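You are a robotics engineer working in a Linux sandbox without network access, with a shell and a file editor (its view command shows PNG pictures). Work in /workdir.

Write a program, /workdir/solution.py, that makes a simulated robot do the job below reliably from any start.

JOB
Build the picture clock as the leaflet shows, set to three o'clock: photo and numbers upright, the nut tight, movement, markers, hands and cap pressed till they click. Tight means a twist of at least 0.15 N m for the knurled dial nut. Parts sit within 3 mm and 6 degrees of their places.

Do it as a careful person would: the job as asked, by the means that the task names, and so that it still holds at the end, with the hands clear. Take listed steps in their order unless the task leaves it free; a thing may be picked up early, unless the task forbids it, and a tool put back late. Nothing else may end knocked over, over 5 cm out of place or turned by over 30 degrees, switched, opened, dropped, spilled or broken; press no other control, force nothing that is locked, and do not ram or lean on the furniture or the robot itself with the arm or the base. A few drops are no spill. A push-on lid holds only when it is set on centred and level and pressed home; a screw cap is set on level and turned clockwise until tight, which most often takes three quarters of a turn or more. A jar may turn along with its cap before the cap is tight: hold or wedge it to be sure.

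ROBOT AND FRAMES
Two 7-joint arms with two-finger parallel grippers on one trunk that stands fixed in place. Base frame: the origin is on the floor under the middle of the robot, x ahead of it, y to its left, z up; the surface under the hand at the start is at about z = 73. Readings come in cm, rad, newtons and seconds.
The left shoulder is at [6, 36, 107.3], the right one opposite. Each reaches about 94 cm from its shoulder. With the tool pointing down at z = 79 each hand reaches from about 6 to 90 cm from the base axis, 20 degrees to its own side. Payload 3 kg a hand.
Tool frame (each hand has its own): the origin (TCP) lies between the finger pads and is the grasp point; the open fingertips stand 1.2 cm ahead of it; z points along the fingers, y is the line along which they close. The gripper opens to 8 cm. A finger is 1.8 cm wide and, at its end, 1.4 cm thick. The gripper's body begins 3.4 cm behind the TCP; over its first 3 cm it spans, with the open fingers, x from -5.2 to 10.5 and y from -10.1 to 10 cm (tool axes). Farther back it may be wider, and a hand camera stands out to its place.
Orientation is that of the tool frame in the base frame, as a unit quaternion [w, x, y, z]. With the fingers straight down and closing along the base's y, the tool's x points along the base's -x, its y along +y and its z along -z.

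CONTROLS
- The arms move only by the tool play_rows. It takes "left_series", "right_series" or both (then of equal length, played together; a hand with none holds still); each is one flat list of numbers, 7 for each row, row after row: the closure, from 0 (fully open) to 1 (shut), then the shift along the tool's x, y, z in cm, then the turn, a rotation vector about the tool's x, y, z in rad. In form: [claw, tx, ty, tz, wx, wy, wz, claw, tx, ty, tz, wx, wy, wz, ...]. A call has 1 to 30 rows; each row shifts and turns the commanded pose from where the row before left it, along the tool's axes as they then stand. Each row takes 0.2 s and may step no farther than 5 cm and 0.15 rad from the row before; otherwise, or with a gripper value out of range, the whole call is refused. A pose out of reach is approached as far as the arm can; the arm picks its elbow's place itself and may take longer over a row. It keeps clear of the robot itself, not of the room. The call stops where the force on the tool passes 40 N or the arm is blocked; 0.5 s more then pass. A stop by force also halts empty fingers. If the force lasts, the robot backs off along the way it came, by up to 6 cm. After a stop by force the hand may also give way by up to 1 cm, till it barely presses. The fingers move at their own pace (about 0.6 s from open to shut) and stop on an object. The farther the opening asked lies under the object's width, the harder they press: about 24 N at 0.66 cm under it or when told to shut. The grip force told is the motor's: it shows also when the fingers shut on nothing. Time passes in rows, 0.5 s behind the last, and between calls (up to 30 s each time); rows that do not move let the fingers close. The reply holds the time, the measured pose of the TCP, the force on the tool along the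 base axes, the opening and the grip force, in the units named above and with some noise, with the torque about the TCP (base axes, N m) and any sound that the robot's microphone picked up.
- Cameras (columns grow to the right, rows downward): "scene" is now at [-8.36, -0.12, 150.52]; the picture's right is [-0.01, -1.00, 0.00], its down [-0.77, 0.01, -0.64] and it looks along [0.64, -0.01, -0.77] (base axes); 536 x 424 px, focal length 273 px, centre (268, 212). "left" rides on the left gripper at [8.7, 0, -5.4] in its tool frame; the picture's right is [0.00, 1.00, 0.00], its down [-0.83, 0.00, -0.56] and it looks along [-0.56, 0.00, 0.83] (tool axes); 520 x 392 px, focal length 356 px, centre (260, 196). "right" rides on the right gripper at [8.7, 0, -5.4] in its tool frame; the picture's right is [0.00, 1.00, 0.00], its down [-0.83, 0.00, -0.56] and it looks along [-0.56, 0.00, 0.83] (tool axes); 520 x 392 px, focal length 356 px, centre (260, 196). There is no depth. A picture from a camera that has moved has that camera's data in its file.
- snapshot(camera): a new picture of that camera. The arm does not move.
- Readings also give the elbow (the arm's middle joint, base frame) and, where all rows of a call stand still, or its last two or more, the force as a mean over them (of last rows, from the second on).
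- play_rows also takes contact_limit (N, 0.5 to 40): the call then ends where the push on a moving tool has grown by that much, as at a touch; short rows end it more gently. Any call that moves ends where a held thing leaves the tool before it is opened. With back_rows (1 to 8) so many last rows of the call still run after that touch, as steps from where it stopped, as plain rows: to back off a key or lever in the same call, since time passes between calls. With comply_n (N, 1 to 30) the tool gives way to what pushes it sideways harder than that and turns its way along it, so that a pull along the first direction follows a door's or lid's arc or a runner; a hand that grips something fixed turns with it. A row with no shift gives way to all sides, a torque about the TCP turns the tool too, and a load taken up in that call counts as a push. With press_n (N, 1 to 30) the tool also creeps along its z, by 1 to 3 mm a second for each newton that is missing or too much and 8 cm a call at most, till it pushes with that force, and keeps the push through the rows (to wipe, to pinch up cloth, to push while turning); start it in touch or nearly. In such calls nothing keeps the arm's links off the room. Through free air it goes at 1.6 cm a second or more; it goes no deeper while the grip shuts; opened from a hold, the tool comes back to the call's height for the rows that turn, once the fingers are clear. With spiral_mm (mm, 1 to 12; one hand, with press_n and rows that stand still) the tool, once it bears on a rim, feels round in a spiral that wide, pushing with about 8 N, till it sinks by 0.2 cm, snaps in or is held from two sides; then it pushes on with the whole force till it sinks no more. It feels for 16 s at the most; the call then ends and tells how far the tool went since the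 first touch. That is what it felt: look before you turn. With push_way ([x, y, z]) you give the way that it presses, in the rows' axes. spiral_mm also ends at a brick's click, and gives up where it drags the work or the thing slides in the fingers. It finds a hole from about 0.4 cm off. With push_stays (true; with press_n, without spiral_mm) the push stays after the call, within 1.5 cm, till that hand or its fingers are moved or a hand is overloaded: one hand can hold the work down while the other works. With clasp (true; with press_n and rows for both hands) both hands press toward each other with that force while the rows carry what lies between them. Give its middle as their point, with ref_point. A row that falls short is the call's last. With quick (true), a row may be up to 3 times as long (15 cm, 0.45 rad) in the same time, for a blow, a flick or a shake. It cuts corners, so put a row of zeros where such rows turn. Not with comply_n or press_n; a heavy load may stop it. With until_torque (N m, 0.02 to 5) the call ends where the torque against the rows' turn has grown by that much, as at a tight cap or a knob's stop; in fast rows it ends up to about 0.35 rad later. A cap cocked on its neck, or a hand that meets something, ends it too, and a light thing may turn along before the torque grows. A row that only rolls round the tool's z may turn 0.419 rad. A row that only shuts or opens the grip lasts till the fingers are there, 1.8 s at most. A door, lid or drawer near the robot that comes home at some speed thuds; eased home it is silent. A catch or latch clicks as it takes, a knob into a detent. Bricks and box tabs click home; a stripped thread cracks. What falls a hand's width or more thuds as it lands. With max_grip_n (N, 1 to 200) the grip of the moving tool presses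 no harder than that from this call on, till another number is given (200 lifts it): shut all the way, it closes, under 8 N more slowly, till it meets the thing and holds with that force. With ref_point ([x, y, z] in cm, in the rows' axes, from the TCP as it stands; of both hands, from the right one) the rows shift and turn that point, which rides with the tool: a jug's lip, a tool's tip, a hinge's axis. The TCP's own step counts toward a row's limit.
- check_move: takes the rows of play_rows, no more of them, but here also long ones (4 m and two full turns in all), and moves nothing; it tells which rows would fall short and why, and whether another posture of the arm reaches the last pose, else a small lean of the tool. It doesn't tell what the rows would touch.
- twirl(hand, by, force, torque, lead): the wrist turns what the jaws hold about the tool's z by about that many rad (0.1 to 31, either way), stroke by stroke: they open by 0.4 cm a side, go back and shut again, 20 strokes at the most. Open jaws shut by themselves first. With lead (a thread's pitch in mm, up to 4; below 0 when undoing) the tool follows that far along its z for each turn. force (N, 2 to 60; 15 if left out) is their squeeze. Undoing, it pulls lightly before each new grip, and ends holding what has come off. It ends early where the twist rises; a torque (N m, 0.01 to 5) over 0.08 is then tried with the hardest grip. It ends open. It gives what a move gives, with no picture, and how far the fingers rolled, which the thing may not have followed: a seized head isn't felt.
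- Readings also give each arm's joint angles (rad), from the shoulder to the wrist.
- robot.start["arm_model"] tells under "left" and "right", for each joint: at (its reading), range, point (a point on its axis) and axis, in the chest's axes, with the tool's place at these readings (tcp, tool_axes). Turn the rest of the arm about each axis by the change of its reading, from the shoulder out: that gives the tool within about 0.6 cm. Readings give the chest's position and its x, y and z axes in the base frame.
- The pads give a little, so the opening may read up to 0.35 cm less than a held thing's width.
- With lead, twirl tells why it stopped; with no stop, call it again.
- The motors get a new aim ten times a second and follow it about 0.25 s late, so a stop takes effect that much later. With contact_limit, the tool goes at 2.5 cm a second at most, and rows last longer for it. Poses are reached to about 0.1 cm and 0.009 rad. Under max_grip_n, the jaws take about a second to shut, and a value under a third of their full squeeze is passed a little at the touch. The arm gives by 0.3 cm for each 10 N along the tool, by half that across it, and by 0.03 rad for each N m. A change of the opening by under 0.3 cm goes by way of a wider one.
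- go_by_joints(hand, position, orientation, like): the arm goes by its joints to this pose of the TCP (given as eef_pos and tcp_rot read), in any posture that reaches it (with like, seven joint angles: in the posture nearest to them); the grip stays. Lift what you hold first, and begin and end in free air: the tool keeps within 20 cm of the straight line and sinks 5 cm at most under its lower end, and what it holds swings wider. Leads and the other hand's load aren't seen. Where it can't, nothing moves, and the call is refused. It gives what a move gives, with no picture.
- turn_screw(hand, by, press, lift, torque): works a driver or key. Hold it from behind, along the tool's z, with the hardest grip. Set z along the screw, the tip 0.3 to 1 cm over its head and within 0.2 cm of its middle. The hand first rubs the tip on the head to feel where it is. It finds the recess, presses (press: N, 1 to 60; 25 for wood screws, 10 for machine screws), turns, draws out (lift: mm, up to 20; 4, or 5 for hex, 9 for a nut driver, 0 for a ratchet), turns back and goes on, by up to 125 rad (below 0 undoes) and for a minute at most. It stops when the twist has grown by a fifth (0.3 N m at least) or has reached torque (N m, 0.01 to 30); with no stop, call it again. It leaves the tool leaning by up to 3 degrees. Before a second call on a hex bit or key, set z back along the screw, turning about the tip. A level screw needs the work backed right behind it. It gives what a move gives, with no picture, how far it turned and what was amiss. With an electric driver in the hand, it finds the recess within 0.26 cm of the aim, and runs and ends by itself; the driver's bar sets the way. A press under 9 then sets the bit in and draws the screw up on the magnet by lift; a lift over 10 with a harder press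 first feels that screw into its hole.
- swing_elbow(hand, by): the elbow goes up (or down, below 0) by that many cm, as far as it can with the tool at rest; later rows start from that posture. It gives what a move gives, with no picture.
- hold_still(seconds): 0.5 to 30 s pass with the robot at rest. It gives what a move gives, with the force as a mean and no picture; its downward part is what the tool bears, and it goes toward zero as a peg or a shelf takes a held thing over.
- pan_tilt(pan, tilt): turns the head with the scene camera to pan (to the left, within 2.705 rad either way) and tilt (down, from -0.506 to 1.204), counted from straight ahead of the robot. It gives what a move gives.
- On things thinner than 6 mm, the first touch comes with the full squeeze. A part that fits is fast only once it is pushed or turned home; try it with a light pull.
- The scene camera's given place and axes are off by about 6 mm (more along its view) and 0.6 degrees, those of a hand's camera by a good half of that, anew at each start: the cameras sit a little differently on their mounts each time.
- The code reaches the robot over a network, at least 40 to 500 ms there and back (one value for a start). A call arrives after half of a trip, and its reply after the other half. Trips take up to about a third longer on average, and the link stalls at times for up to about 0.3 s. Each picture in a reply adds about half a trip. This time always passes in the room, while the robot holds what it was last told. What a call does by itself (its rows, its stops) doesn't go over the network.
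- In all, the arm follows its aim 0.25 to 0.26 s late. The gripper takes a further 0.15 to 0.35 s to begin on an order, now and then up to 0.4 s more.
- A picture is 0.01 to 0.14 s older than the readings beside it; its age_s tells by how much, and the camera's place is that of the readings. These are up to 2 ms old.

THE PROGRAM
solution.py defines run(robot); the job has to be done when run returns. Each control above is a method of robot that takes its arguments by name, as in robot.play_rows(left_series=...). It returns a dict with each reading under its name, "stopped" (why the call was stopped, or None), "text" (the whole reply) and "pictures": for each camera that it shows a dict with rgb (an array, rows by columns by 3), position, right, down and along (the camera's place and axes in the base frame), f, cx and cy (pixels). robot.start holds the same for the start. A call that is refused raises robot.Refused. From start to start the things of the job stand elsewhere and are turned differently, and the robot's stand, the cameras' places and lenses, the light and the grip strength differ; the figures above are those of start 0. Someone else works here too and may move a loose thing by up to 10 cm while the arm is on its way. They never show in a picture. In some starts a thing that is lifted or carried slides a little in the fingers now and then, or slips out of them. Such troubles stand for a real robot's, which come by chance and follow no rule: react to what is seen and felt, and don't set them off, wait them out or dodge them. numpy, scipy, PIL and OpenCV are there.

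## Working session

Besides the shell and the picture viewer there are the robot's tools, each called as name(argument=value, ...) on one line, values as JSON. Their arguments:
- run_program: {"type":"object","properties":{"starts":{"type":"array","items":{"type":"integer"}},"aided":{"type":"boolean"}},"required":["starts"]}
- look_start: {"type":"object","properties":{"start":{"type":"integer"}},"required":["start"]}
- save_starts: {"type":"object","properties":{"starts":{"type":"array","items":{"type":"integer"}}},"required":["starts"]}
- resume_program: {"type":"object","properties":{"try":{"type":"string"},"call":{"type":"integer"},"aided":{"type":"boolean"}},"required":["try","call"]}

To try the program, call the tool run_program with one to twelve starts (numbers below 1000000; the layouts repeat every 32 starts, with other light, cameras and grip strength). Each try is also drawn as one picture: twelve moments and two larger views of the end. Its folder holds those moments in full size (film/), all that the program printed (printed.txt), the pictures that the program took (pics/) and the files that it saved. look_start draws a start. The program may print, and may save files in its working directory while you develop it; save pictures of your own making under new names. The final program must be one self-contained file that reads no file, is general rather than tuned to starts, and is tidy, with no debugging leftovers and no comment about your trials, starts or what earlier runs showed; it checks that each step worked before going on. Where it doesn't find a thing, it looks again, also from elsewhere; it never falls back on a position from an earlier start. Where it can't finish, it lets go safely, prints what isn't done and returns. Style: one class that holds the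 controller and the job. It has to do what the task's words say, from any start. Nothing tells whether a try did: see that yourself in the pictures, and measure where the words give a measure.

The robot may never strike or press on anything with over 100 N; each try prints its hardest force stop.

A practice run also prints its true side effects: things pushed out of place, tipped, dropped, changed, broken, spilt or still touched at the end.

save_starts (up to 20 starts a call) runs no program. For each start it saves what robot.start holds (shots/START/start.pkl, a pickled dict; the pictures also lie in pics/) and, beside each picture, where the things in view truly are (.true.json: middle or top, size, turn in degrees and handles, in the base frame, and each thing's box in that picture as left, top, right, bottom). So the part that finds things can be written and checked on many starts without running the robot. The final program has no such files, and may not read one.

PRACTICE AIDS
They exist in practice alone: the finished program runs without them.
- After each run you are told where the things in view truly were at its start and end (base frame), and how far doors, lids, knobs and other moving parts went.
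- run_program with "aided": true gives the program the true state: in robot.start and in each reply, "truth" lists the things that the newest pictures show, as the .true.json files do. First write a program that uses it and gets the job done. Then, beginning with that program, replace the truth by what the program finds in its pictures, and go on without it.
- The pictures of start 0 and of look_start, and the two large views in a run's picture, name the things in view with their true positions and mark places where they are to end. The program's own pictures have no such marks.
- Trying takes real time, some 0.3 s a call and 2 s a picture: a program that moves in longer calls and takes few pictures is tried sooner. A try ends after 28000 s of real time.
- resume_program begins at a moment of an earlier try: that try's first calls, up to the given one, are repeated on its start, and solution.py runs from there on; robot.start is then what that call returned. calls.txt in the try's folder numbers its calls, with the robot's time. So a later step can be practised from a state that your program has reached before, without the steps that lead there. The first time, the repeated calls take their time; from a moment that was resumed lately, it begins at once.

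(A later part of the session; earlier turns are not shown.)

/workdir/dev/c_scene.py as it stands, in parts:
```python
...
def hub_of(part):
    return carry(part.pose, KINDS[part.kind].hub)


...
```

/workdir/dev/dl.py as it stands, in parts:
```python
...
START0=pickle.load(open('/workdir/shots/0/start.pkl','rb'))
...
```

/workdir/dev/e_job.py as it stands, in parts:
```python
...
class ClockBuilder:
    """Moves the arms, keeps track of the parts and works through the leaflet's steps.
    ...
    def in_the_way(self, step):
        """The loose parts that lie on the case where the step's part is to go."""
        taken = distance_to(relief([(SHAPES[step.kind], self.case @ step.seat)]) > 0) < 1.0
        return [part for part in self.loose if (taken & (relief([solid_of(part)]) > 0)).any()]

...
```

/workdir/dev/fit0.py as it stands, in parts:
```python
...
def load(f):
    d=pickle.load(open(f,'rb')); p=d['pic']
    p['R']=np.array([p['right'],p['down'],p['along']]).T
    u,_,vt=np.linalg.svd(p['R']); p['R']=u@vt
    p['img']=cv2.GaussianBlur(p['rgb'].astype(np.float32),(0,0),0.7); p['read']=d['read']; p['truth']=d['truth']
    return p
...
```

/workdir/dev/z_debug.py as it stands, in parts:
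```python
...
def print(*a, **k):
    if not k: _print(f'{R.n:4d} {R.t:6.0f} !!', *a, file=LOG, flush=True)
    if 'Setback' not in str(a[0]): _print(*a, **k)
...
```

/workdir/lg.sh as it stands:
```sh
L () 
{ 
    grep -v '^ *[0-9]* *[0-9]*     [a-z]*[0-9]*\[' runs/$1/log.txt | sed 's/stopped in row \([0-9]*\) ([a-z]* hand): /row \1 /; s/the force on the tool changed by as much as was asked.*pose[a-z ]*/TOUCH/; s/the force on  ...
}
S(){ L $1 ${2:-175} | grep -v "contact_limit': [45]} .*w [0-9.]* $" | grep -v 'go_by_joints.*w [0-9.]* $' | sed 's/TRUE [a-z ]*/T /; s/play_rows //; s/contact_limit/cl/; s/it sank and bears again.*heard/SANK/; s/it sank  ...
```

```bash
cd /workdir; sed -n 1,32p runs/039_start201/log.txt | cut -c1-120 | grep -v calib; cat dev/q39.py; cat dev/dl.py
```

```text
   0      0 SURVEY
  71    109   case [68.06 -12.99 73.00 h-89.9 l0.0] rack [66.02 12.44 73.00 h-89.9 l0.0] cpu 86
  71    109     candle[66.01 29.44 73.00 h0.0 l0.0] m0.60
  71    109     candle[75.01 29.44 73.00 h0.0 l0.0] m0.57
  71    109     photo0[71.72 -54.95 73.00 h-32.4 l0.0] m0.77
  71    109     movement[59.03 -49.14 73.00 h5.7 l0.0] m0.83
  71    109     movement[23.99 -19.02 73.00 h-89.6 l0.0] m0.40
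  71    109     tile6[81.40 -0.01 73.00 h174.2 l0.0] m0.68
  71    109     tile9[49.16 -14.13 73.00 h-89.4 l0.0] m0.73
  71    109     tile3[79.06 5.15 73.00 h-153.5 l0.0] m0.64
  71    109     tile12[54.33 23.10 73.00 h-156.4 l0.0] m0.70
  71    109     hour[90.06 -37.06 73.00 h18.8 l0.0] m0.64
  71    109     movement[75.93 -13.24 73.00 h90.0 l0.0] m0.46
  71    109     minute[52.34 -26.27 73.00 h-139.0 l0.0] m0.71
  71    109     nut[74.51 -42.84 73.00 h2.7 l0.0] m0.69
  71    109     stud[73.49 -0.38 73.00 h0.7 l0.0] m0.55
  71    109     stud[81.43 18.81 73.00 h-0.7 l0.0] m0.61
  71    109     stud[83.27 26.40 73.00 h-0.6 l0.0] m0.62
  71    109     stud[65.05 25.82 73.00 h0.0 l0.0] m0.57
  71    109     stud[52.54 -17.98 73.00 h0.0 l0.0] m0.63
  71    109     stud[48.40 -6.45 73.00 h2.2 l0.0] m0.61
  71    109     cap[72.17 -27.28 73.00 h1.6 l0.0] m0.61
  71    109     stud[45.35 -18.76 73.00 h1.8 l0.0] m0.52
  71    109     stud[38.88 -10.66 73.00 h-1.8 l0.0] m0.60
  71    109 STEP movement real 476 cpu 87
  74    120   choose movement[59.03 -49.14 73.00 h5.7 l0.0] m0.83 right    final cost 0.0 open 2.4 [59.03 -49.14 76.20 y
  77    128     play_rows {'contact_limit': 5} pos [59.02, -48.93, 78.86] F [0.3, -1.4, -0.4] w 2.45 
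  78    128   inspect True movement[58.98 -48.98 73.00 h5.8 l0.0] m0.82 d[-0.05  0.16  0.  ] r[0.   0.   0.12] TRUE cloc
  82    137     play_rows {'contact_limit': 4} pos [58.95, -48.89, 76.45] F [0.1, -0.7, 0.7] w 2.45 
  87    142   picked w True 1.09 bend [0.44] [-0.187, 0.501, -0.049, 2.213, 0.052, 0.433, -1.948]
exec(open('/workdir/dev/dl.py').read())
np.set_printoptions(legacy='1.25',precision=2)
for run in sys.argv[1:]:
    s=int(run.split('start')[1])
    V,b=scanned(run); f=open(f'/workdir/runs/{run}/truth.pkl','rb'); T={}
    while True:
        try: n,ts=pickle.load(f)
        except EOFError: break
        if n>44: break
        for t in ts: T[(t['name'],tuple(t['centre']))]=t
    T=list(T.values())
    b.leaflet=find_leaflet(V,b.boards()); b.walls=find_walls(V,b.boards(),b.leaflet); columns=find_columns(V,b.boards())
    C=list(find_candles(V,find_obstacles(columns,b.boards(),[],b.walls),b.boards())); b.loose=list(C); t=time.process_time()
    rid=b.take_stock(V,relief(b.boards()[:1])==0); t=time.process_time()-t; b.obstacles=find_obstacles(columns,b.boards(),b.loose,b.walls)
    b.loose=[p for p in b.loose if p.kind!='candle']
    for p in b.loose: p.views=0
    print(run,s%32,f'cpu {t:.0f}','riddles',[(p.kind,*np.round(hub_of(p)[:2]),round(p.merit,2)) for p in rid]); judge(b.loose,T); sys.stdout.flush()
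import os; os.environ['OMP_NUM_THREADS']='1'; os.environ['OPENBLAS_NUM_THREADS']='1'
import glob,pickle,json,time,sys
for f in sorted(glob.glob('/workdir/dev/[a-e]_*.py')): exec(compile(open(f).read(),f,'exec'))
cv2.setNumThreads(1)
_mv=make_view
def make_view(p,h,w,c):
    if 'tool' not in p: p=dict(p,tool=rigid(p['position'],Rotation.from_matrix(np.array([p[k] for k in ('right','down','along')]).T).as_rotvec())@inverse(MOUNT))
    return _mv(p,h,w,c)
START0=pickle.load(open('/workdir/shots/0/start.pkl','rb'))
log=dp=true_near=pp=tp=pt=lambda *a: ""
np.set_printoptions(precision=3,suppress=True,linewidth=170)
STARTS=[32,33,35,41,42,43,49,54,56,58,59,61]
def survey(s):
    S=pickle.load(open(sorted(glob.glob(f'/workdir/runs/*_start{s}/survey.pkl'))[-1],'rb'))
    cams={h:Bag(fault=np.eye(4),wood=wood_hue([v['pic'] for v in S if v['hand']==h])) for h in ('left','right')}
    V=[make_view(v['pic'],v['hand'],v['read'][v['hand']+'_width'],cams[v['hand']]) for v in S]
    T={}
    for v in S:
        for t in v['truth'] or []: T[(t['name'],tuple(t['centre']))]=t
    return V,list(T.values()),cams
def old(f,hand,cam,width=8.0): return make_view(pickle.load(open(f,'rb'))['pic'],hand,width,cam)
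def show(view,items,k=2,box=None,gamma=.8):
    im=cv2.resize(view.rgb[...,::-1],None,fx=k,fy=k,interpolation=cv2.INTER_CUBIC); im=np.uint8(255*(im/255.)**gamma); mid=None
    for m,p in items:
        e=trace(view,SHAPES[m] if isinstance(m,str) else m,p)
        for u,v in e.pixels: cv2.circle(im,(int(round((u+.5)*k-.5)),int(round((v+.5)*k-.5))),1 if k>2.5 else 0,(0,0,255),-1)
        if mid is None: mid=project(view,carry(p,(SHAPES[m] if isinstance(m,str) else m).middle))*k
    if box: im=cv2.getRectSubPix(im,(box,box),(float(mid[0]),float(mid[1])))
    return im
def sheet(ims,n,name='a'):
    ims=list(ims); ims+=[ims[0]*0]*(-len(ims)%n)
    cv2.imwrite(f'/workdir/v/{name}.png',np.vstack([np.hstack(ims[i:i+n]) for i in range(0,len(ims),n)]))
def heat(a,lo,hi): return cv2.applyColorMap(np.uint8(255*ramp(a,lo,hi))[::-1,::-1],cv2.COLORMAP_JET)
def boards(s):
    V,T,cams=survey(s); f=f'/workdir/v/b{s}.pkl'
    if os.path.exists(f):
        case,rack,faults=pickle.load(open(f,'rb'))
        for h in cams: cams[h].fault=faults[h]
        for v in V: aim_view(v,faults[v.hand])
    else:
        case=find_board(V,list(TILE_HOLES.values())+STUD_HOLES,CASE_TOP,QUARTER)
        rack=find_board(V,RACK_ROUND_HOLES+RACK_SQUARE_HOLES,RACK_TOP,np.pi)
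        case,rack=calibrate(V,[(SHAPES['case face'],case),(SHAPES['rack'],rack)],cams)
        case=upright_case(V,case)
        rack=max((rack,rack@yawed((0,0,0),np.pi)),key=lambda p:agreement(V,SHAPES['rack'],p))
        pickle.dump((case,rack,{h:cams[h].fault for h in cams}),open(f,'wb'))
    return V,T,cams,case,rack

def kind_of(n):
    for k,w in [('movement','movement'),('photo','photo'),('nut','dial nut'),('tile','tile'),('stud','stud'),('hour','hour hand'),('minute','minute'),('cap','center cap')]:
        if w in n: return k
def centre(p): return carry(p.pose,SHAPES[p.kind].middle)
def socks(case,rack): return np.vstack([carry(P,np.c_[H,np.zeros(len(H))])[:,:2] for P,H in [(case,list(TILE_HOLES.values())+STUD_HOLES),(rack,RACK_ROUND_HOLES+RACK_SQUARE_HOLES)]])
def judge(P,T):
    used=set(); good=[]; errs=[]
    for t in T:
        k=kind_of(t['name'])
        if not k: continue
        d=[np.hypot(*(centre(p)[:2]-t['centre'][:2])) for p in P]; i=int(np.argmin(d)); p=P[i]
        if d[i]>(3 if k in('hour','minute','movement') else 1.2): print('   MISS',k,t['centre'],t.get('tilt')); continue
        used.add(i); per={'tile':90,'photo':90}.get(k,360); dy=0 if k in('stud','nut','cap') or t['tilt']>5 else wrap(np.degrees(heading(p.pose))-t['yaw'],per)
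        if p.kind!=k or abs(np.degrees(lean(p.pose))-t['tilt'])>8 or d[i]>.25 or abs(dy)>4: print('   BAD',k,t['centre'],t['tilt'],'->',p.kind,round(np.degrees(lean(p.pose))),round(d[i],2),round(dy),round(p.merit,2),p.views,getattr(p,'rivals',''))
        else: good.append(p.merit); errs.append(d[i])
    print('   extra',[(p.kind,round(np.degrees(lean(p.pose))),*map(round,centre(p)[:2]),round(float(p.merit),2)) for i,p in enumerate(P) if i not in used])
    print('   good',len(good),np.sort(good)[:4].round(2),'err',np.max(errs).round(2))
from PIL import Image
def contexts(run):
    f=open(glob.glob(f'/workdir/runs/{run}*/ctx.pkl')[0],'rb'); out=[]
    while True:
        try: out.append(pickle.load(f))
        except EOFError: return out
def view_of(run,c,off=0):
    d=glob.glob(f'/workdir/runs/{run}*')[0]; fs=sorted(glob.glob(f"{d}/pics/*_{c['hand']}.json"),key=lambda f:int(f.split('/')[-1].split('_')[0]))
    f=min(fs,key=lambda f:100*np.abs(np.array(json.load(open(f))['position'])-c['told'][:3,3]).max()+1e-3*abs(int(f.split('/')[-1].split('_')[0])-c['n']))[:-5]
    pic=json.load(open(f+'.json')); pic['rgb']=np.array(Image.open(f+'.png').convert('RGB'))
    T=c['told']; assert np.abs(T[:3,3]-pic['position']).max()<.05
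    pic.update(position=T[:3,3],right=T[:3,0],down=T[:3,1],along=T[:3,2])
    if 'tool' in c: pic['tool']=c['tool']
    return make_view(pic,c['hand'],c['width'],c['state']['cameras'][c['hand']])
def builder(c):
    b=ClockBuilder(Bag(start=START0)); vars(b).update(c['state']); return b
def label(im,t): cv2.putText(im,str(t),(3,14),0,.5,(0,255,0),1); return im
def scan_of(run,n=28):
    d=glob.glob(f'/workdir/runs/{run}*')[0]; P=[]
    for f in [f for f in sorted(glob.glob(d+'/pics/*.json'),key=lambda f:int(f.split('/')[-1].split('_')[0])) if '/000_' not in f and 'true' not in f][:n]:
        pic=json.load(open(f)); pic['rgb']=np.array(Image.open(f[:-5]+'.png').convert('RGB')); P.append(('left' if 'left' in f else 'right',pic))
    cams={h:Bag(fault=np.eye(4),wood=wood_hue([p for k,p in P[:28] if k==h])) for h in SIDES}
    return [make_view(p,h,8,cams[h]) for h,p in P],cams
def scanned(run,n=28):
    V,cams=scan_of(run,n); b=ClockBuilder(Bag(start=START0)); b.cameras=cams; f=f'/workdir/v/sc{run}.pkl'
    if os.path.exists(f):
        b.case,b.rack,b.cameras=pickle.load(open(f,'rb')); b.steps=leaflet_steps(b.case)
        for v in V: aim_view(v,b.cameras[v.hand].fault)
    else:
        b.find_boards(V[:28]); pickle.dump((b.case,b.rack,b.cameras),open(f,'wb'))
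        for v in V: aim_view(v,b.cameras[v.hand].fault)
    return V,b

def truth_of(run):
    f=open(glob.glob(f'/workdir/runs/{run}*/truth.pkl')[0],'rb'); T={}
    while True:
        try: n,ts=pickle.load(f)
        except EOFError: return list(T.values())
        for t in ts:
            if not any(k[0]==t['name'] and np.linalg.norm(np.subtract(k[1],t['centre']))<.5 for k in T): T[(t['name'],tuple(t['centre']))]=t
NEW=[40,44,45,46,47,48,50,51,52,53,55,57]
def mapped(s):
    b=ClockBuilder(Bag(start=START0)); b.case,b.rack,b.walls,o,b.loose,C,b.leaflet=(pickle.load(open(f'/workdir/v/n{s}.pkl','rb'))+(np.eye(4),))[:7]
    b.walls,o=(np.pad(a,((CELLS[0]-len(a),0),(0,0))) for a in (b.walls,o))
    b.obstacles=np.where(distance_to(relief(map(solid_of,C))>0)<1.6,b.walls,o); b.loose+=C; b.candle_homes=[c.pose[:2,3] for c in C]
    b.steps=leaflet_steps(b.case); return b
```

```bash
cd /workdir; cat dev/c_scene.py
```

```text
# ---------------------------------------------------------------- the table, mapped from above

CELL, CORNER, CELLS = 0.2, np.array([20.0, -80.0]), (420, 740)
PLACES = np.float32(CORNER + CELL * np.moveaxis(np.indices(CELLS), 0, -1))


def map_pixels(points):
    """Column and row of base points on the map."""
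    return ((np.asarray(points)[..., :2] - CORNER) / CELL)[..., ::-1]


def map_cells(points):
    column, row = np.moveaxis(np.int32(map_pixels(points) + 0.5), -1, 0)
    return np.clip(row, 0, CELLS[0] - 1), np.clip(column, 0, CELLS[1] - 1)


def map_place(cell):
    return CORNER + CELL * np.asarray(cell)


def away_from(place):
    """Each cell's distance from the place."""
    return np.linalg.norm(PLACES - np.float32(place[:2]), axis=-1)


def blurred(image, width):
    return cv2.GaussianBlur(np.float32(image), (0, 0), width / CELL)


def disc(radius):
    steps = CELL * np.arange(-round(radius / CELL), round(radius / CELL) + 1)
    return np.uint8(np.hypot(steps, steps[:, None]) < radius + CELL / 2)


def distance_to(mask):
    return CELL * cv2.distanceTransform(np.uint8(~mask), cv2.DIST_L2, cv2.DIST_MASK_PRECISE)


def from_above(view, image, height):
    """The image as it falls on a level plane that high over the table."""
    plane = np.array([[0, CELL, CORNER[0]], [CELL, 0, CORNER[1]], [0, 0, TABLE + height]])
    plane[:, 2] -= view.eye
    lens = np.array([[view.f, 0, view.centre[0]], [0, view.f, view.centre[1]], [0, 0, 1]])
    return cv2.warpPerspective(image, lens @ view.pose[:3, :3].T @ plane, CELLS[::-1],
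                               flags=cv2.INTER_LINEAR | cv2.WARP_INVERSE_MAP)


def votes(views, images, height, blockers=()):
    """The mean of the views' images on a level plane, and how many views see each cell."""
    total, count = 0, np.zeros(CELLS, np.uint16)
    for view, image in zip(views, images):
        seen = from_above(view, view.free, height)
        for corners in (carry(pose, body.corners) for model, pose in blockers for body in model.bodies):
            above = np.maximum(corners[:, 2:] - TABLE - height, 0)
            if above.any():
                throw = above / np.maximum(view.eye[2] - corners[:, 2:], 1)
                fill_hull(seen, map_pixels(corners + (corners - view.eye) * throw), 0)
        laid = from_above(view, image, height)
        total = total + np.uint16(cv2.bitwise_and(laid, laid, mask=seen)).reshape(CELLS + (-1,))
        count += seen
    return np.float32(total) / np.float32(255 * np.maximum(count, 1))[..., None], count


def relief(things):
    """The height over the table of the things, given as (shape, pose), for each cell."""
    heights = np.zeros(CELLS, np.float32)
    bodies = [carry(pose, body.corners) for model, pose in things for body in model.bodies]
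    for corners in sorted(bodies, key=lambda corners: corners[:, 2].max()):
        fill_hull(heights, map_pixels(corners), corners[:, 2].max() - TABLE)
    return heights


def find_board(views, holes, height, period):
    """The pose of the case or the rack, from the pattern of its holes."""
    greys = [np.log(np.float32(cv2.blur(view.rgb[..., 1], (3, 3))) + 10) for view in views]
    spots = [np.uint8(255 * ramp(cv2.morphologyEx(g, cv2.MORPH_BLACKHAT, np.ones((21, 21))), 0.1, 0.6)) for g in greys]
    mean, count = votes(views, spots, height)
    mean = mean[..., 0] * (count > 1)
    spot = np.clip(blurred(mean, 0.35) - blurred(mean, 1.0), -0.05, 0.1)
    tries = []
    for yaw in np.arange(0, period, 0.035):
        offsets = np.int32(np.round(carry(yawed((0, 0, 0), yaw), np.c_[holes, np.zeros(len(holes))])[:, :2] / CELL))
        total = sum(np.roll(spot, -offset, (0, 1)) for offset in offsets)
        tries.append((total.max(), yawed((*map_place(np.unravel_index(total.argmax(), CELLS)), TABLE), yaw)))
    return max(tries, key=lambda found: found[0])[1]


def calibrate(views, boards, cameras, reaches):
    """Fits the boards, given as (shape, pose), and the errors of both cameras' mounts to all views at once."""
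    spread = np.array([0.3, 0.3, 0.3, 0.01, 0.01, 0.01] * len(cameras) + list(FLAT) * len(boards))
    x = np.concatenate([np.r_[camera.fault[:3, 3], turn_between(np.eye(4), camera.fault)] for camera in cameras.values()]
                       + [np.zeros(6 * len(boards))])

    def unpack(y):
        steps = y.reshape(-1, 6)
        return ({hand: rigid(step[:3], step[3:]) for hand, step in zip(cameras, steps)},
                [(model, nudged(pose, step)) for (model, pose), step in zip(boards, steps[len(cameras):])])

    def errors(y):
        faults, placed = unpack(y)
        return np.concatenate([misfit(edges, placed[k][1], edges.view.told @ faults[edges.view.hand])
                               for k, edges in matched])

    for reach in reaches:
        placed = unpack(x)[1]
        matched = [(k, match(edges, reach)) for k, (model, pose) in enumerate(placed)
                   for edges in traces(views, model, pose, placed[:k] + placed[k + 1:])]
        x = descend(errors, [edges for _, edges in matched], x, spread)
        for hand, fault in unpack(x)[0].items():
            cameras[hand].fault = fault
        for view in views:
            aim_view(view, cameras[view.hand].fault)
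    return [pose for _, pose in unpack(x)[1]]


def upright_case(views, pose):
    """Of the case's four quarter turns, the one whose pocket lies where the views show it."""
    turns = [pose @ yawed((0, 0, 0), k * QUARTER) for k in range(4)]
    return max(turns, key=lambda turn: agreement(views, SHAPES["pocket"], turn, [(SHAPES["case"], turn)]))


def follow_case(views, guesses, blockers, enough):
    """The pose, near one of the guesses (pose, play), that the views bear out well enough for the case, or None."""
    face = SHAPES["case face"]
    poses = [refine(views, face, pose, (play, play, 0, 0, 0, play / 10), (1.5 * play, play, 0.2, 0.1, 0.05), blockers)
             for pose, play in guesses]
    scores = [agreement(views, face, pose, blockers, 200) for pose in poses]
    return poses[np.argmax(scores)] if max(scores) > enough else None


def stamp_fits(signal, patches, yaws, allowed):
    """For each yaw, (score, pose) where the patches, given as (outline, weight), fit the map's signal best."""
    for yaw in yaws:
        stamp = np.zeros((271, 271), np.float32)
        for outline, weight in patches:
            fill_hull(stamp, 135 + (outline @ yawed((0, 0, 0), -yaw)[:2, :2])[:, ::-1] / CELL, weight)
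        fit = np.where(allowed, cv2.filter2D(np.float32(signal), -1, stamp, borderType=cv2.BORDER_CONSTANT), -np.inf)
        yield fit.max(), yawed((*map_place(np.unravel_index(fit.argmax(), CELLS)), TABLE), yaw)


def seek_case(views, last, blockers):
    """The case after it has been pushed away: a square of its size without wood, with wood around it."""
    shares, count = votes(views, [view.paint for view in views], CASE_TOP - 0.5)
    fits = stamp_fits((shares[..., 0] - 0.5) * (count > 0), [(square(12.5), -1), (square(10.3), 1)],
                      heading(last) + np.linspace(-0.3, 0.3, 7), away_from(last[:2, 3]) < 13)
    guesses = [(shifted(pose, (x, y, 0)), 0.7) for _, pose in fits for x, y in ring(0.9, count=4)]
    return follow_case(views, guesses + [(last, 0.3)], blockers, 0.33)


def leaning(behind_foot):
    """The height of a leaflet that far behind its foot."""
    return np.float32((behind_foot > 0) * np.minimum(1 + behind_foot / np.tan(LEAFLET_LEAN), 28))


def find_leaflet(views, boards):
    """The pose of the clock's leaflet, which leans back behind the case."""
    shares, count = votes(views, [view.paint for view in views], 0.1, boards)
    fits = stamp_fits((shares[..., 0] - 0.65) * (count > 0), [(oblong(-3, 8, -24, 24), -1), (oblong(0, 8, -21, 21), 1)],
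                      np.linspace(-0.2, 0.2, 41), (PLACES[..., 0] > 70) & (np.abs(PLACES[..., 1] + 10) < 35))
    return max(fits, key=lambda fit: fit[0])[1] @ rigid(turn=(0, LEAFLET_LEAN, 0))


def find_walls(views, boards, leaflet):
    """The heights of the walls, of the clock's leaflet and of other wide things that may be leaflets; a kerb marks the table's front edge."""
    shares, count = votes(views, [view.paint for view in views], 0.1, boards)
    bare = ((shares[..., 0] < 0.4) & (count > 0))[:, np.abs(PLACES[0, :, 1] + 18) < 24].mean(1) > 0.15
    kerb = np.float32(0.01 * (PLACES[..., 0] < PLACES[bare, 0, 0].min(initial=30)))
    behind, along = np.moveaxis((PLACES - leaflet[:2, 3]) @ unit(leaflet[:2, :2].T).T, 2, 0)
    covered = (blurred(shares[..., 0], 0.3) > 0.55) & (relief(boards) == 0) & ((behind < -6) | (along > 30))
    cores, total = ndimage.label(distance_to(~covered) > 3.0)
    wide = (ndimage.sum_labels(cores > 0, cores, range(total + 1)) * CELL ** 2 > 45)[cores] & (PLACES[..., 1] > 30)
    others = cv2.morphologyEx(np.uint8(covered & (distance_to(wide) < 4.5)), cv2.MORPH_OPEN, np.ones((7, 7))) > 0
    return np.max([leaning(behind * (np.abs(along) < 21.1)), find_side_wall(views, boards), np.float32(45 * (PLACES[..., 0] > 101.5)), kerb,
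                   leaning(PLACES[..., 0] - np.maximum.accumulate(np.where(others, 0, PLACES[..., 0])))], 0)


def find_side_wall(views, boards):
    """The heights of the wall on the right, which begins where the wood's grain ends, and of its window sill."""
    grey, count = votes(views, [np.ascontiguousarray(view.rgb[..., 1]) for view in views], 0, boards)
    grey = cv2.blur(np.log(grey[..., 0] + 0.03), (7, 1))
    grain = np.abs(cv2.blur(grey, (1, 3)) - cv2.blur(grey, (1, 9))) * (count > 0)
    x, y = PLACES[:, 0, 0], PLACES[0, :, 1]
    grain = np.median(grain[(x > 36) & (x < 80)], 0)
    edge = y[(y < -45) & (grain < 0.4 * np.median(grain[np.abs(y + 42) < 6]))].max(initial=y[0]) + 1.5
    return np.float32(np.maximum(45 * (y < edge), 23 * (y < edge + 11) * (x[:, None] < 46)))


def unlike_wood(view):
    """How much each pixel differs from bare wood: in colour, and in colour or brightness."""
    grey = cv2.blur(view.rgb[..., 0], (3, 3))
    around = cv2.resize(cv2.medianBlur(np.ascontiguousarray(grey[2::4, 2::4]), 31), grey.shape[::-1])
    odd = np.uint8(255 * ramp(np.abs(np.log((grey + 8.0) / (around + 8.0))), 0.15, 0.3))
    return np.dstack([view.paint[..., 0], np.maximum(view.paint[..., 0], odd)])


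def find_columns(views, boards):
    """Heights of what stands on the table: columns through which few views show wood by its colour, and by its brightness too."""
    images = [unlike_wood(view) for view in views]
    heights, column = np.zeros(CELLS + (2,), np.float32), np.ones(CELLS + (2,), bool)
    least = np.where(votes(views, images, 0.2, boards)[1] > 5, 0.35, 0.7)[..., None]
    for height in np.arange(0.2, 13, 1.0):
        shares, count = votes(views, images, height, boards)
        shares[count == 0] = height > 1
        column &= shares > least
        heights[column & (shares > 0.7)] = height + 1.0
    return heights


def find_obstacles(columns, boards, parts, walls):
    """Heights of all that has no model. Shiny things show by their brightness alone, as shadows do; they count if they are wide."""
    plain, shiny, taken = columns[..., 0], 3.8 * (columns[..., 1] > 3), relief(map(solid_of, parts))
    known = (distance_to((walls > 0) | (relief(boards[:1]) > 0)) < 3.0) | (relief(boards) > 0)
    known |= (distance_to(taken > 0) < np.where(plain < 7, 1.2, 0.6)) | (distance_to(taken > 7) < 1.6)
    plain, shiny = (cv2.morphologyEx(np.float32(layer * ~known), cv2.MORPH_OPEN, disc(radius))
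                    for layer, radius in ((plain, 0.6), (shiny, 1.2)))
    return np.max([plain, shiny, walls], 0)


def blind_spots(views, screens, walls):
    """Places on the table that too few of the views show."""
    unseen = ((votes(views, [view.free for view in views], 0.8, screens)[1] < 2) & (relief(screens) == 0)
              & (distance_to(walls > 0) > 1) & (distance_to(walls > 40) > 8) & (np.abs(PLACES - (64, -11)) < (32, 61)).all(-1))
    places = []
    while len(places) < 4 and unseen.any():
        places.append(map_place(np.unravel_index((blurred(unseen, 3.0) * unseen).argmax(), CELLS)))
        unseen &= away_from(places[-1]) > 12
    return places


# ---------------------------------------------------------------- loose parts

def solid_of(part):
    return SHAPES[part.kind], part.pose


def hub_of(part):
    return carry(part.pose, KINDS[part.kind].hub)


def resting(kind, tilt, spin, yaw, place, floor):
    """The pose of a part that lies on the floor with its hub over the place."""
    pose = rigid(turn=(0, 0, yaw)) @ rigid(turn=(0, tilt, 0)) @ rigid(turn=(0, 0, spin))
    pose[:2, 3] = place[:2] - carry(pose, KINDS[kind].hub)[:2]
    pose[2, 3] = floor - carry(pose, SHAPES[kind].corners)[:, 2].min()
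    return pose


def find_blobs(views, floors, blockers):
    """For each paint, the cells that it covers on floors of the given heights."""
    best = np.zeros(CELLS + (4,), np.float32)
    for floor in np.unique(floors):
        near = (distance_to(floors == floor) < 0.6)[..., None]
        for height in (0.4, 1.25):
            best = np.maximum(best, near * votes(views, [view.paint for view in views], floor + height, blockers)[0])
    return {paint: ndimage.binary_fill_holes(blurred(best[..., PAINTS.index(paint)], 0.15) > 0.35)
            for paint in ("blue", "dark", "brass")}


def best_views(views, point, blockers, most):
    """The views that show this point largest."""
    probes = point + np.c_[ring(0.8, count=4), np.zeros(4)]
    shown = [view for view in views if visible(view, probes, blockers).sum() > 1]
    return sorted(shown, key=lambda view: -magnification(view, point))[:most]


def merit(views, kind, pose, blockers=()):
    model = SHAPES[kind]
    return (agreement(views, model, pose, blockers) + contrast(views, model, pose, blockers=blockers)[0]) / 2


def guesses(views, kinds, spot, leans):
    """For each part and way of lying that could give the blob: (contrast, kind, pose)."""
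    for kind in kinds:
        known = KINDS[kind]
        if known.paint == spot.paint and known.widths[0] < spot.width < known.widths[1]:
            steps = np.linspace(-known.roam, known.roam, min(17, 2 + int(10 * known.roam)))
            shifts = np.array(list(product(steps, steps, [0])))
            propped = [(tilt, known.rests[0][2], turns(8)) for tilt in (0.15, 0.35, 0.6)]
            rests = known.rests + (known.falls + propped) * leans
            ways = list(product(rests, {spot.floor, TABLE} if leans else [spot.floor]))
            if spot.in_socket and kind in MARKERS:
                ways.append((rests[0], spot.floor - PIN))
            for (tilt, spins, yaws), level in ways:
                poses = [resting(kind, tilt, spin, yaw, spot.place, level) for spin in spins for yaw in yaws]
                scores = np.array([contrast(views, SHAPES[kind], pose, shifts) for pose in poses])
                turn, shift = np.unravel_index(scores.argmax(), scores.shape)
                yield scores.max(), kind, shifted(poses[turn], shifts[shift])


def polish(views, kind, pose, spread, blockers):
    """The best fit near the pose. A large part is also tried shifted, and in the turns that look alike."""
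    model, known = SHAPES[kind], KINDS[kind]

    def fitted(start):
        fit = refine(views, model, start, spread, blockers=blockers)
        if kind not in LARGE:
            return 0, fit
        fits = [refine(views, model, shifted(fit, (x, y, 0)), spread, blockers=blockers)
                for x, y in [(0, 0), *ring(0.7, count=5)]]
        return max(((agreement(views, model, fit, blockers), fit) for fit in fits), key=lambda one: one[0])

    pose = fitted(pose)[1]
    twins = [pose @ rigid(known.hub) @ yawed((0, 0, 0), turn) @ rigid(-known.hub) for turn in known.twins]
    return best_of(map(fitted, twins)) if kind in LARGE else pose


def new_part(kind, pose, likeness, width, clicked=False):
    return Bag(kind=kind, pose=pose, merit=likeness, width=width, clicked=clicked, number=None, inspected=False, layings=0)


def doubtful(part):
    return bool(part.merit < 0.45)


def lies_alike(part, other):
    """Whether two fits are the same thing lying in the same way. The nut's two faces can't be told apart by sight."""
    along = part.pose[:3, 2] @ other.pose[:3, 2]
    return (part.kind == other.kind and abs(hub_of(part)[2] - hub_of(other)[2]) < 0.3
            and (abs(along) if part.kind == "nut" else along) > 0.96
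            and (part.kind not in LARGE or np.linalg.norm(turn_between(part.pose, other.pose)) < 0.3))


def identify(views, kinds, spot, blockers, leaners=()):
    """The part that explains a blob best, or None. If none does well, the kinds named as leaners may be propped on something."""
    views, parts = best_views(views, np.r_[spot.place, spot.floor + 1.0], blockers, 6), []
    for tried, leans in ((kinds, False), (leaners, True)):
        if all(part.merit < 0.62 for part in parts):
            for score, kind, pose in sorted(guesses(views[:3], tried, spot, leans), key=lambda guess: -guess[0])[:5]:
                if score > 0.2:
                    pose = polish(views, kind, pose, FREE if leans else FLAT, blockers)
                    doubt = 0.2 * (spot.in_socket and kind not in MARKERS) + 0.1 * leans
                    parts.append(new_part(kind, pose, merit(views, kind, pose, blockers) - doubt, spot.width))
    return max(parts, key=lambda part: part.merit, default=None)


def spot_at(place, paint, width, floors, sockets):
    return Bag(place=place[:2], paint=paint, width=width, floor=TABLE + floors[map_cells(place)],
               in_socket=np.linalg.norm(sockets - place[:2], axis=1).min() < 0.9)


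def find_parts(views, kinds, leaners, floors, blockers, sockets, wanted, known):
    """The loose parts of these kinds that the views show in the wanted cells, other than the known things; and poor fits."""
    parts, riddles = [], []
    for paint, blob in find_blobs(views, floors, blockers).items():
        untried = np.uint8(wanted)
        while any(KINDS[kind].paint == paint for kind in kinds):
            taken = distance_to(relief(known + [solid_of(part) for part in parts]) > 0) < 0.3
            depth = blurred(distance_to(taken | ~blob), 0.2) * untried
            cell = np.unravel_index(depth.argmax(), CELLS)
            spot = spot_at(map_place(cell), paint, float(depth[cell]), floors, sockets)
            if spot.width < (0.3 if paint == "brass" else 0.5):
                break
            cv2.circle(untried, (int(cell[1]), int(cell[0])), round(1.5 * spot.width / CELL), 0, -1)
            empty_socket = spot.in_socket and paint == "dark" and spot.width < 0.8
            part = None if empty_socket else identify(views, kinds, spot, blockers, leaners)
            if part and not taken[map_cells(hub_of(part))]:
                read_face(views, part, blockers)
                enough = 0.5 if paint == "dark" and spot.floor > TABLE + RACK_TOP + 0.1 else 0.36
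                (parts if part.merit > enough else riddles).append(part)
    return parts, riddles


def apart(places, most):
    """The first few of the places that one look can't take in together."""
    kept = []
    for place in places:
        if len(kept) < most and all(np.linalg.norm(place[:2] - other[:2]) > 9 for other in kept):
            kept.append(place)
    return kept


def find_candles(views, obstacles, boards):
    """The tall thin obstacles that are candles. They stand close to the parts, so their exact places matter."""
    labels, total = ndimage.label(obstacles > 7)
    for blob in (labels == k + 1 for k in range(total)):
        if blob.sum() * CELL ** 2 < 12:
            pose = yawed((*PLACES[blob].mean(0), TABLE), 0)
            shown = best_views(views, pose[:3, 3] + 6 * UP, boards, 6)
            pose = refine(shown, SHAPES["candle"], pose, (1, 1, 0, 0, 0, 0), (0.7, 0.4, 0.2, 0.1), boards)
            likeness = agreement(shown, SHAPES["candle"], pose, boards)
            if likeness > 0.4:
                yield new_part("candle", pose, likeness, 1.1)


def track(views, part, blockers):
    """The pose, near the part's last one, that the views bear out best."""
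    model = SHAPES[part.kind]
    shifts = np.array(list(product(np.linspace(-0.6, 0.6, 9), np.linspace(-0.6, 0.6, 9), [0])))
    scores = contrast(views, model, part.pose, shifts, blockers) - 0.1 * np.linalg.norm(shifts, axis=1)
    spread = FLAT[:5] + (0,) if part.kind in ROUND and abs(part.pose[2, 2]) > 0.95 else FLAT
    poses = [refine(views, model, shifted(part.pose, shift), spread, blockers=blockers) for shift in (0, shifts[scores.argmax()])]
    fits = [(merit(views, part.kind, pose, blockers), pose) for pose in poses]
    for spread, doubt in ((FLAT, 0.01), (FREE, 0.06)) * (part.kind in LARGE):
        pose = polish(views, part.kind, best_of(fits), spread, blockers)
        fits.append((merit(views, part.kind, pose, blockers) - doubt, pose))
    return best_of(fits)


def face_print(views, pose, half, height, blockers=()):
    """What the views show on a square of the part's upper face, its +y at the top; None if they don't show it."""
    steps = np.linspace(-half, half, 33)
    points = carry(pose, np.dstack([*np.meshgrid(steps, -steps), np.full((33, 33), height)]))
    patches = [sample(view.rgb, project(view, points)) for view in best_views(views, points[16, 16], blockers, 4)
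               if unit(view.eye - points[16, 16]) @ pose[:3, 2] > 0.45
               and visible(view, points[::8, ::8].reshape(-1, 3), blockers).all()]
    return np.median(patches[:3], 0) if patches else None


def numeral(number):
    """The look of a tile's underlined number, with a margin for shifts."""
    image = np.zeros((39 * 4, 39 * 4), np.uint8)
    for stroke in NUMERALS[number] + [[(-0.52, -0.85), (0.52, -0.85)]]:
        cv2.polylines(image, [np.int32(np.multiply(stroke, (58, -58)) + 78)], False, 255, 13, cv2.LINE_AA)
    return cv2.GaussianBlur(np.float32(cv2.resize(image, (39, 39), interpolation=cv2.INTER_AREA)), (0, 0), 0.9)


def read_face(views, part, blockers):
    """Reads a tile's number or the photo (number 0) and turns the part's pose so that the print is upright in it."""
    if part.kind not in ("tile", "photo"):
        return
    patch = face_print(views, part.pose, *((1.1, 1.7) if part.kind == "tile" else (4.4, 0.4)), blockers)
    if patch is None:
        return
    faces = [np.rot90(patch[..., 0], -turn).copy() for turn in range(4)]
    if part.kind == "tile":
        score, number, turn = max((cv2.matchTemplate(numeral(number), face, cv2.TM_CCOEFF_NORMED).max() - 0.7, number, turn)
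                                  for number in NUMERALS for turn, face in enumerate(faces))
    else:
        score, number, turn = max((np.log(face[:10].mean() / face[-10:].mean()) - 0.15, 0, turn) for turn, face in enumerate(faces))
    if score > 0:
        part.number, part.pose = number, part.pose @ yawed((0, 0, 0), turn * QUARTER)
```

```bash
cd /workdir; grep -c "^ *[0-9]* *[0-9]*     movement" runs/03[6-9]*/log.txt | tr '\n' ' ' | sed 's/runs\///g; s/\/log.txt//g'; echo; grep "^ *[0-9]* *[0-9]*     movement" runs/039*/log.txt | grep "m0.[345]" | cut -c1-120; cat > /tmp/q.py <<'E'
exec(open('/workdir/dev/dl.py').read())
st=pickle.load(open('/workdir/runs/039_start201/st/124.pkl','rb'))
b=ClockBuilder(Bag(start=START0)); vars(b).update(st)
print([(p.kind,hub_of(p)) for p in b.in_the_way(b.steps[1])])
E
timeout 60 python /tmp/q.py; . lg.sh; S 039_start211 170 | grep -v "go_by_joints\|fits \|calib" | awk '/STEP tile/{f=1} f' | head -50
```

```text
036_start144:1 036_start146:1 036_start148:3 036_start149:2 036_start151:1 036_start153:2 036_start154:3 036_start155:1 036_start161:3 036_start169:3 037_start162:1 037_start163:2 037_start164:3 037_start166:1 037_start167:2 037_start168:1 037_start171:1 037_start176:1 037_start178:1 037_start193:2 038_start200:1 038_start201:5 038_start202:1 038_start203:1 038_start204:2 038_start205:3 038_start206:1 038_start207:1 038_start209:1 038_start210:1 039_start200:1 039_start201:5 039_start203:2 039_start205:6 039_start206:4 039_start209:3 039_start211:1 039_start212:2 039_start213:1 039_start214:1 
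runs/039_start201/log.txt:  71    109     movement[23.99 -19.02 73.00 h-89.6 l0.0] m0.40
runs/039_start201/log.txt:  71    109     movement[75.93 -13.24 73.00 h90.0 l0.0] m0.46
runs/039_start201/log.txt: 239    386     movement[75.93 -13.24 73.00 h90.0 l0.0] m0.46
runs/039_start201/log.txt: 351    567     movement[75.93 -13.24 73.00 h90.0 l0.0] m0.46
runs/039_start203/log.txt:  71    128     movement[23.89 -49.87 73.00 h-90.9 l0.0] m0.39
runs/039_start205/log.txt:  71    136     movement[23.95 -20.26 73.00 h-89.8 l0.0] m0.37
runs/039_start205/log.txt:  71    136     movement[23.95 -16.66 73.00 h-90.3 l0.0] m0.43
runs/039_start205/log.txt:  71    136     movement[23.91 -48.86 73.00 h-90.0 l0.0] m0.44
runs/039_start205/log.txt: 291    791     movement[88.69 -18.07 73.00 h-104.9 l0.0] m0.43
runs/039_start205/log.txt: 447   1266     movement[88.69 -18.07 73.00 h-104.9 l0.0] m0.43
runs/039_start206/log.txt:  71    115     movement[84.01 -19.51 73.00 h-85.0 l0.0] m0.36
runs/039_start206/log.txt: 798   1890     movement[84.01 -19.51 73.00 h-85.0 l0.0] m0.36
runs/039_start206/log.txt: 868   2054     movement[84.01 -19.51 73.00 h-85.0 l0.0] m0.36
runs/039_start212/log.txt:  71    127     movement[24.07 -46.77 73.00 h-89.8 l0.0] m0.47
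[('movement', array([ 76.631, -13.238,  73.8  ]))]
 380    792 STEP tile 9 real 1220 cpu 147
 381    792   choose tile9[75.39 13.17 h14.9 l0.0] m0.76 left    final cost 0.1 open 3.8 [75.39 13.17 75.28 y15 p-0] -> [65.35 1.96 78.08 y-91 p-0]
 385    800   inspect True tile9[75.39 13.20 h15.2 l0.0] m0.76 d[-0.    0.03  0.  ] r[0.   0.   0.27] T [75.4, 13.2, 73.8] y15.0 t0
 390    808   picked w True 2.51 bend [0.83] [0.377, 0.963, -0.08, 1.356, 0.089, 0.831, 0.538]
 391    813   INJECT drop tile 16 21 [65.18 2.07 82.79 y-91 p0]
 392    814 !! Setback: the part slipped out of the fingers
 392    814 FREE
 393    815 STEP tile 9 real 1263 cpu 149
 393    815   search [65.17  2.05 82.9 ]
 399    822     new ['tile[69.59 -1.84 76.14 h-94.1 l48.7] m0.54'] gone []
 400    822   choose tile[69.59 -1.84 76.14 h-94.1 l48.7] m0.54 left   OFF ROUGH cost 14.6 open 8.0 [71.97 -3.36 77.05 y-94 p-0] -> [43.02 1.28 74.35 y-64 p-0]
 404    858   inspect True tile[69.58 -1.85 76.14 h-93.2 l48.7] m0.64 d[-0.01 -0.01  0.  ] r[ 0.   -0.    0.92] T [69.6, -2.4, 76.7] y-94.0 t48
 411    872     {'cl': 2.5} pos [71.96, -3.36, 77.01] F [0.2, 0.3, -1.3] w 6.86 row 1 TOUCH
 412    873     {'cl': 2.5} pos [71.96, -3.37, 77.01] F [0.7, -0.3, 1.5] w 6.85 row 1 TOUCH
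 413    874   picked w False 7.76 bend [0.95] [0.38, 1.143, 0.258, 1.068, -0.283, 0.962, -0.972]
 413    874 !! Setback: the part is fast in the case
 413    874 FREE
 414    876 STEP tile 9 real 1402 cpu 189
 422    887   sure tile3[48.47 16.13 h17.4 l0.0] m0.74 -> tile3[48.47 16.13 73.00 h17.4 l0.0] m0.74 T [48.5, 16.2, 73.8] y17.0 t0
 428    896   sure tile12[49.65 0.10 h65.5 l0.0] m0.73 -> tile12[49.65 0.10 73.00 h65.5 l0.0] m0.73 T [49.7, 0.2, 73.8] y66.0 t0
 436    912   sure tile6[51.06 34.87 h-5.0 l0.0] m0.71 -> tile6[51.06 34.87 73.00 h-5.0 l0.0] m0.71 T [51.1, 34.9, 73.8] y-5.0 t0
 436    912   search [76.4 -4. ]
 445    931     new ['tile9[69.75 -1.87 76.14 h-91.6 l48.7] m0.57'] gone []
 449    968   choose tile9[69.75 -1.87 76.14 h-91.6 l48.7] m0.57 left   OFF ROUGH cost 16.3 open 8.0 [72.21 -2.48 77.33 y-92 p-29] -> [40.83 17.64 74.63 y-122 p-29]
 453    975   inspect True tile9[69.66 -1.98 76.14 h-90.6 l48.7] m0.70 d[-0.09 -0.1   0.  ] r[-0.   -0.    0.99] T [69.7, -2.5, 76.7] y-92.0 t48
 462    992     {'cl': 2.5} pos [72.14, -2.49, 77.32] F [0.3, 2.0, -2.1] w 6.85 row 4 TOUCH
 463    993     {'cl': 2.5} pos [72.19, -2.54, 77.33] F [-2.1, 2.0, -1.8] w 6.85 row 4 TOUCH
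 464    994   picked w False 7.74 bend [0.56] [0.127, 1.084, 0.457, 1.36, 0.129, 0.583, -1.37]
 464    994 !! Setback: the part is fast in the case
 464    994 FREE
 465    996 STEP tile 9 real 1595 cpu 226
 465    996 SURVEY
 509   1037   case [65.58 -5.79 h-91.4 l0.0] rack [60.95 22.48 73.00 h-89.9 l0.0] cpu 56
 512   1072   choose tile9[70.03 -1.84 76.14 h-91.3 l48.7] m0.65 left   OFF ROUGH cost 18.2 open 8.0 [72.49 -2.84 77.05 y-91 p-0] -> [41.83 -0.69 74.35 y-121 p-0]
 516   1080   inspect True tile9[69.94 -1.88 76.14 h-91.5 l48.7] m0.67 d[-0.1  -0.04  0.  ] r[ 0.   -0.   -0.19] T [70.0, -2.4, 76.7] y-92.0 t48
 525   1096     {'cl': 2.5} pos [72.3, -2.88, 77.06] F [-1.4, 1.7, 0.3] w 6.88 row 4 TOUCH
 526   1097     {'cl': 2.5} pos [72.29, -2.88, 77.06] F [0.0, 0.8, 0.2] w 6.88 row 2 TOUCH
 527   1099   picked w False 7.78 bend [0.94] [0.431, 1.129, 0.166, 1.073, -0.194, 0.948, -0.976]
 527   1099 !! Setback: the part is fast in the case
 527   1099 FREE
 528   1100 STEP tile 9 real 1859 cpu 308
 534   1108   sure tile3[48.47 16.13 h17.4 l0.0] m0.74 -> tile3[48.47 16.13 73.00 h17.4 l0.0] m0.74 T [48.5, 16.2, 73.8] y17.0 t0
 540   1117   sure tile12[49.65 0.10 h65.5 l0.0] m0.73 -> tile12[49.65 0.10 73.00 h65.5 l0.0] m0.73 T [49.7, 0.2, 73.8] y66.0 t0
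 548   1132   sure tile6[51.06 34.87 h-5.0 l0.0] m0.71 -> tile6[51.06 34.87 73.00 h-5.0 l0.0] m0.71 T [51.1, 34.9, 73.8] y-5.0 t0
 548   1132   search [81.77 -6.97 73.4 ]
 557   1147     new ['tile9[70.10 -1.79 76.14 h-91.2 l48.7] m0.51'] gone []
 558   1147   choose tile9[70.10 -1.79 76.14 h-91.2 l48.7] m0.51 right   OFF ROUGH cost 14.5 open 8.0 [72.56 -2.78 77.05 y89 p-0] -> [41.84 -0.69 74.35 y59 p-0]
 562   1183   inspect True tile9[70.08 -1.71 76.14 h-92.7 l48.7] m0.71 d[-0.02  0.08  0.  ] r[ 0.   0.  -1.6] T [70.0, -2.4, 76.7] y-91.0 t48
 571   1200     {'cl': 2.5} pos [72.45, -2.79, 77.04] F [0.4, -1.3, -1.1] w 6.85 row 3 TOUCH
 572   1201     {'cl': 2.5} pos [72.53, -2.73, 77.01] F [-0.1, -0.8, -0.3] w 6.86 row 2 TOUCH
```

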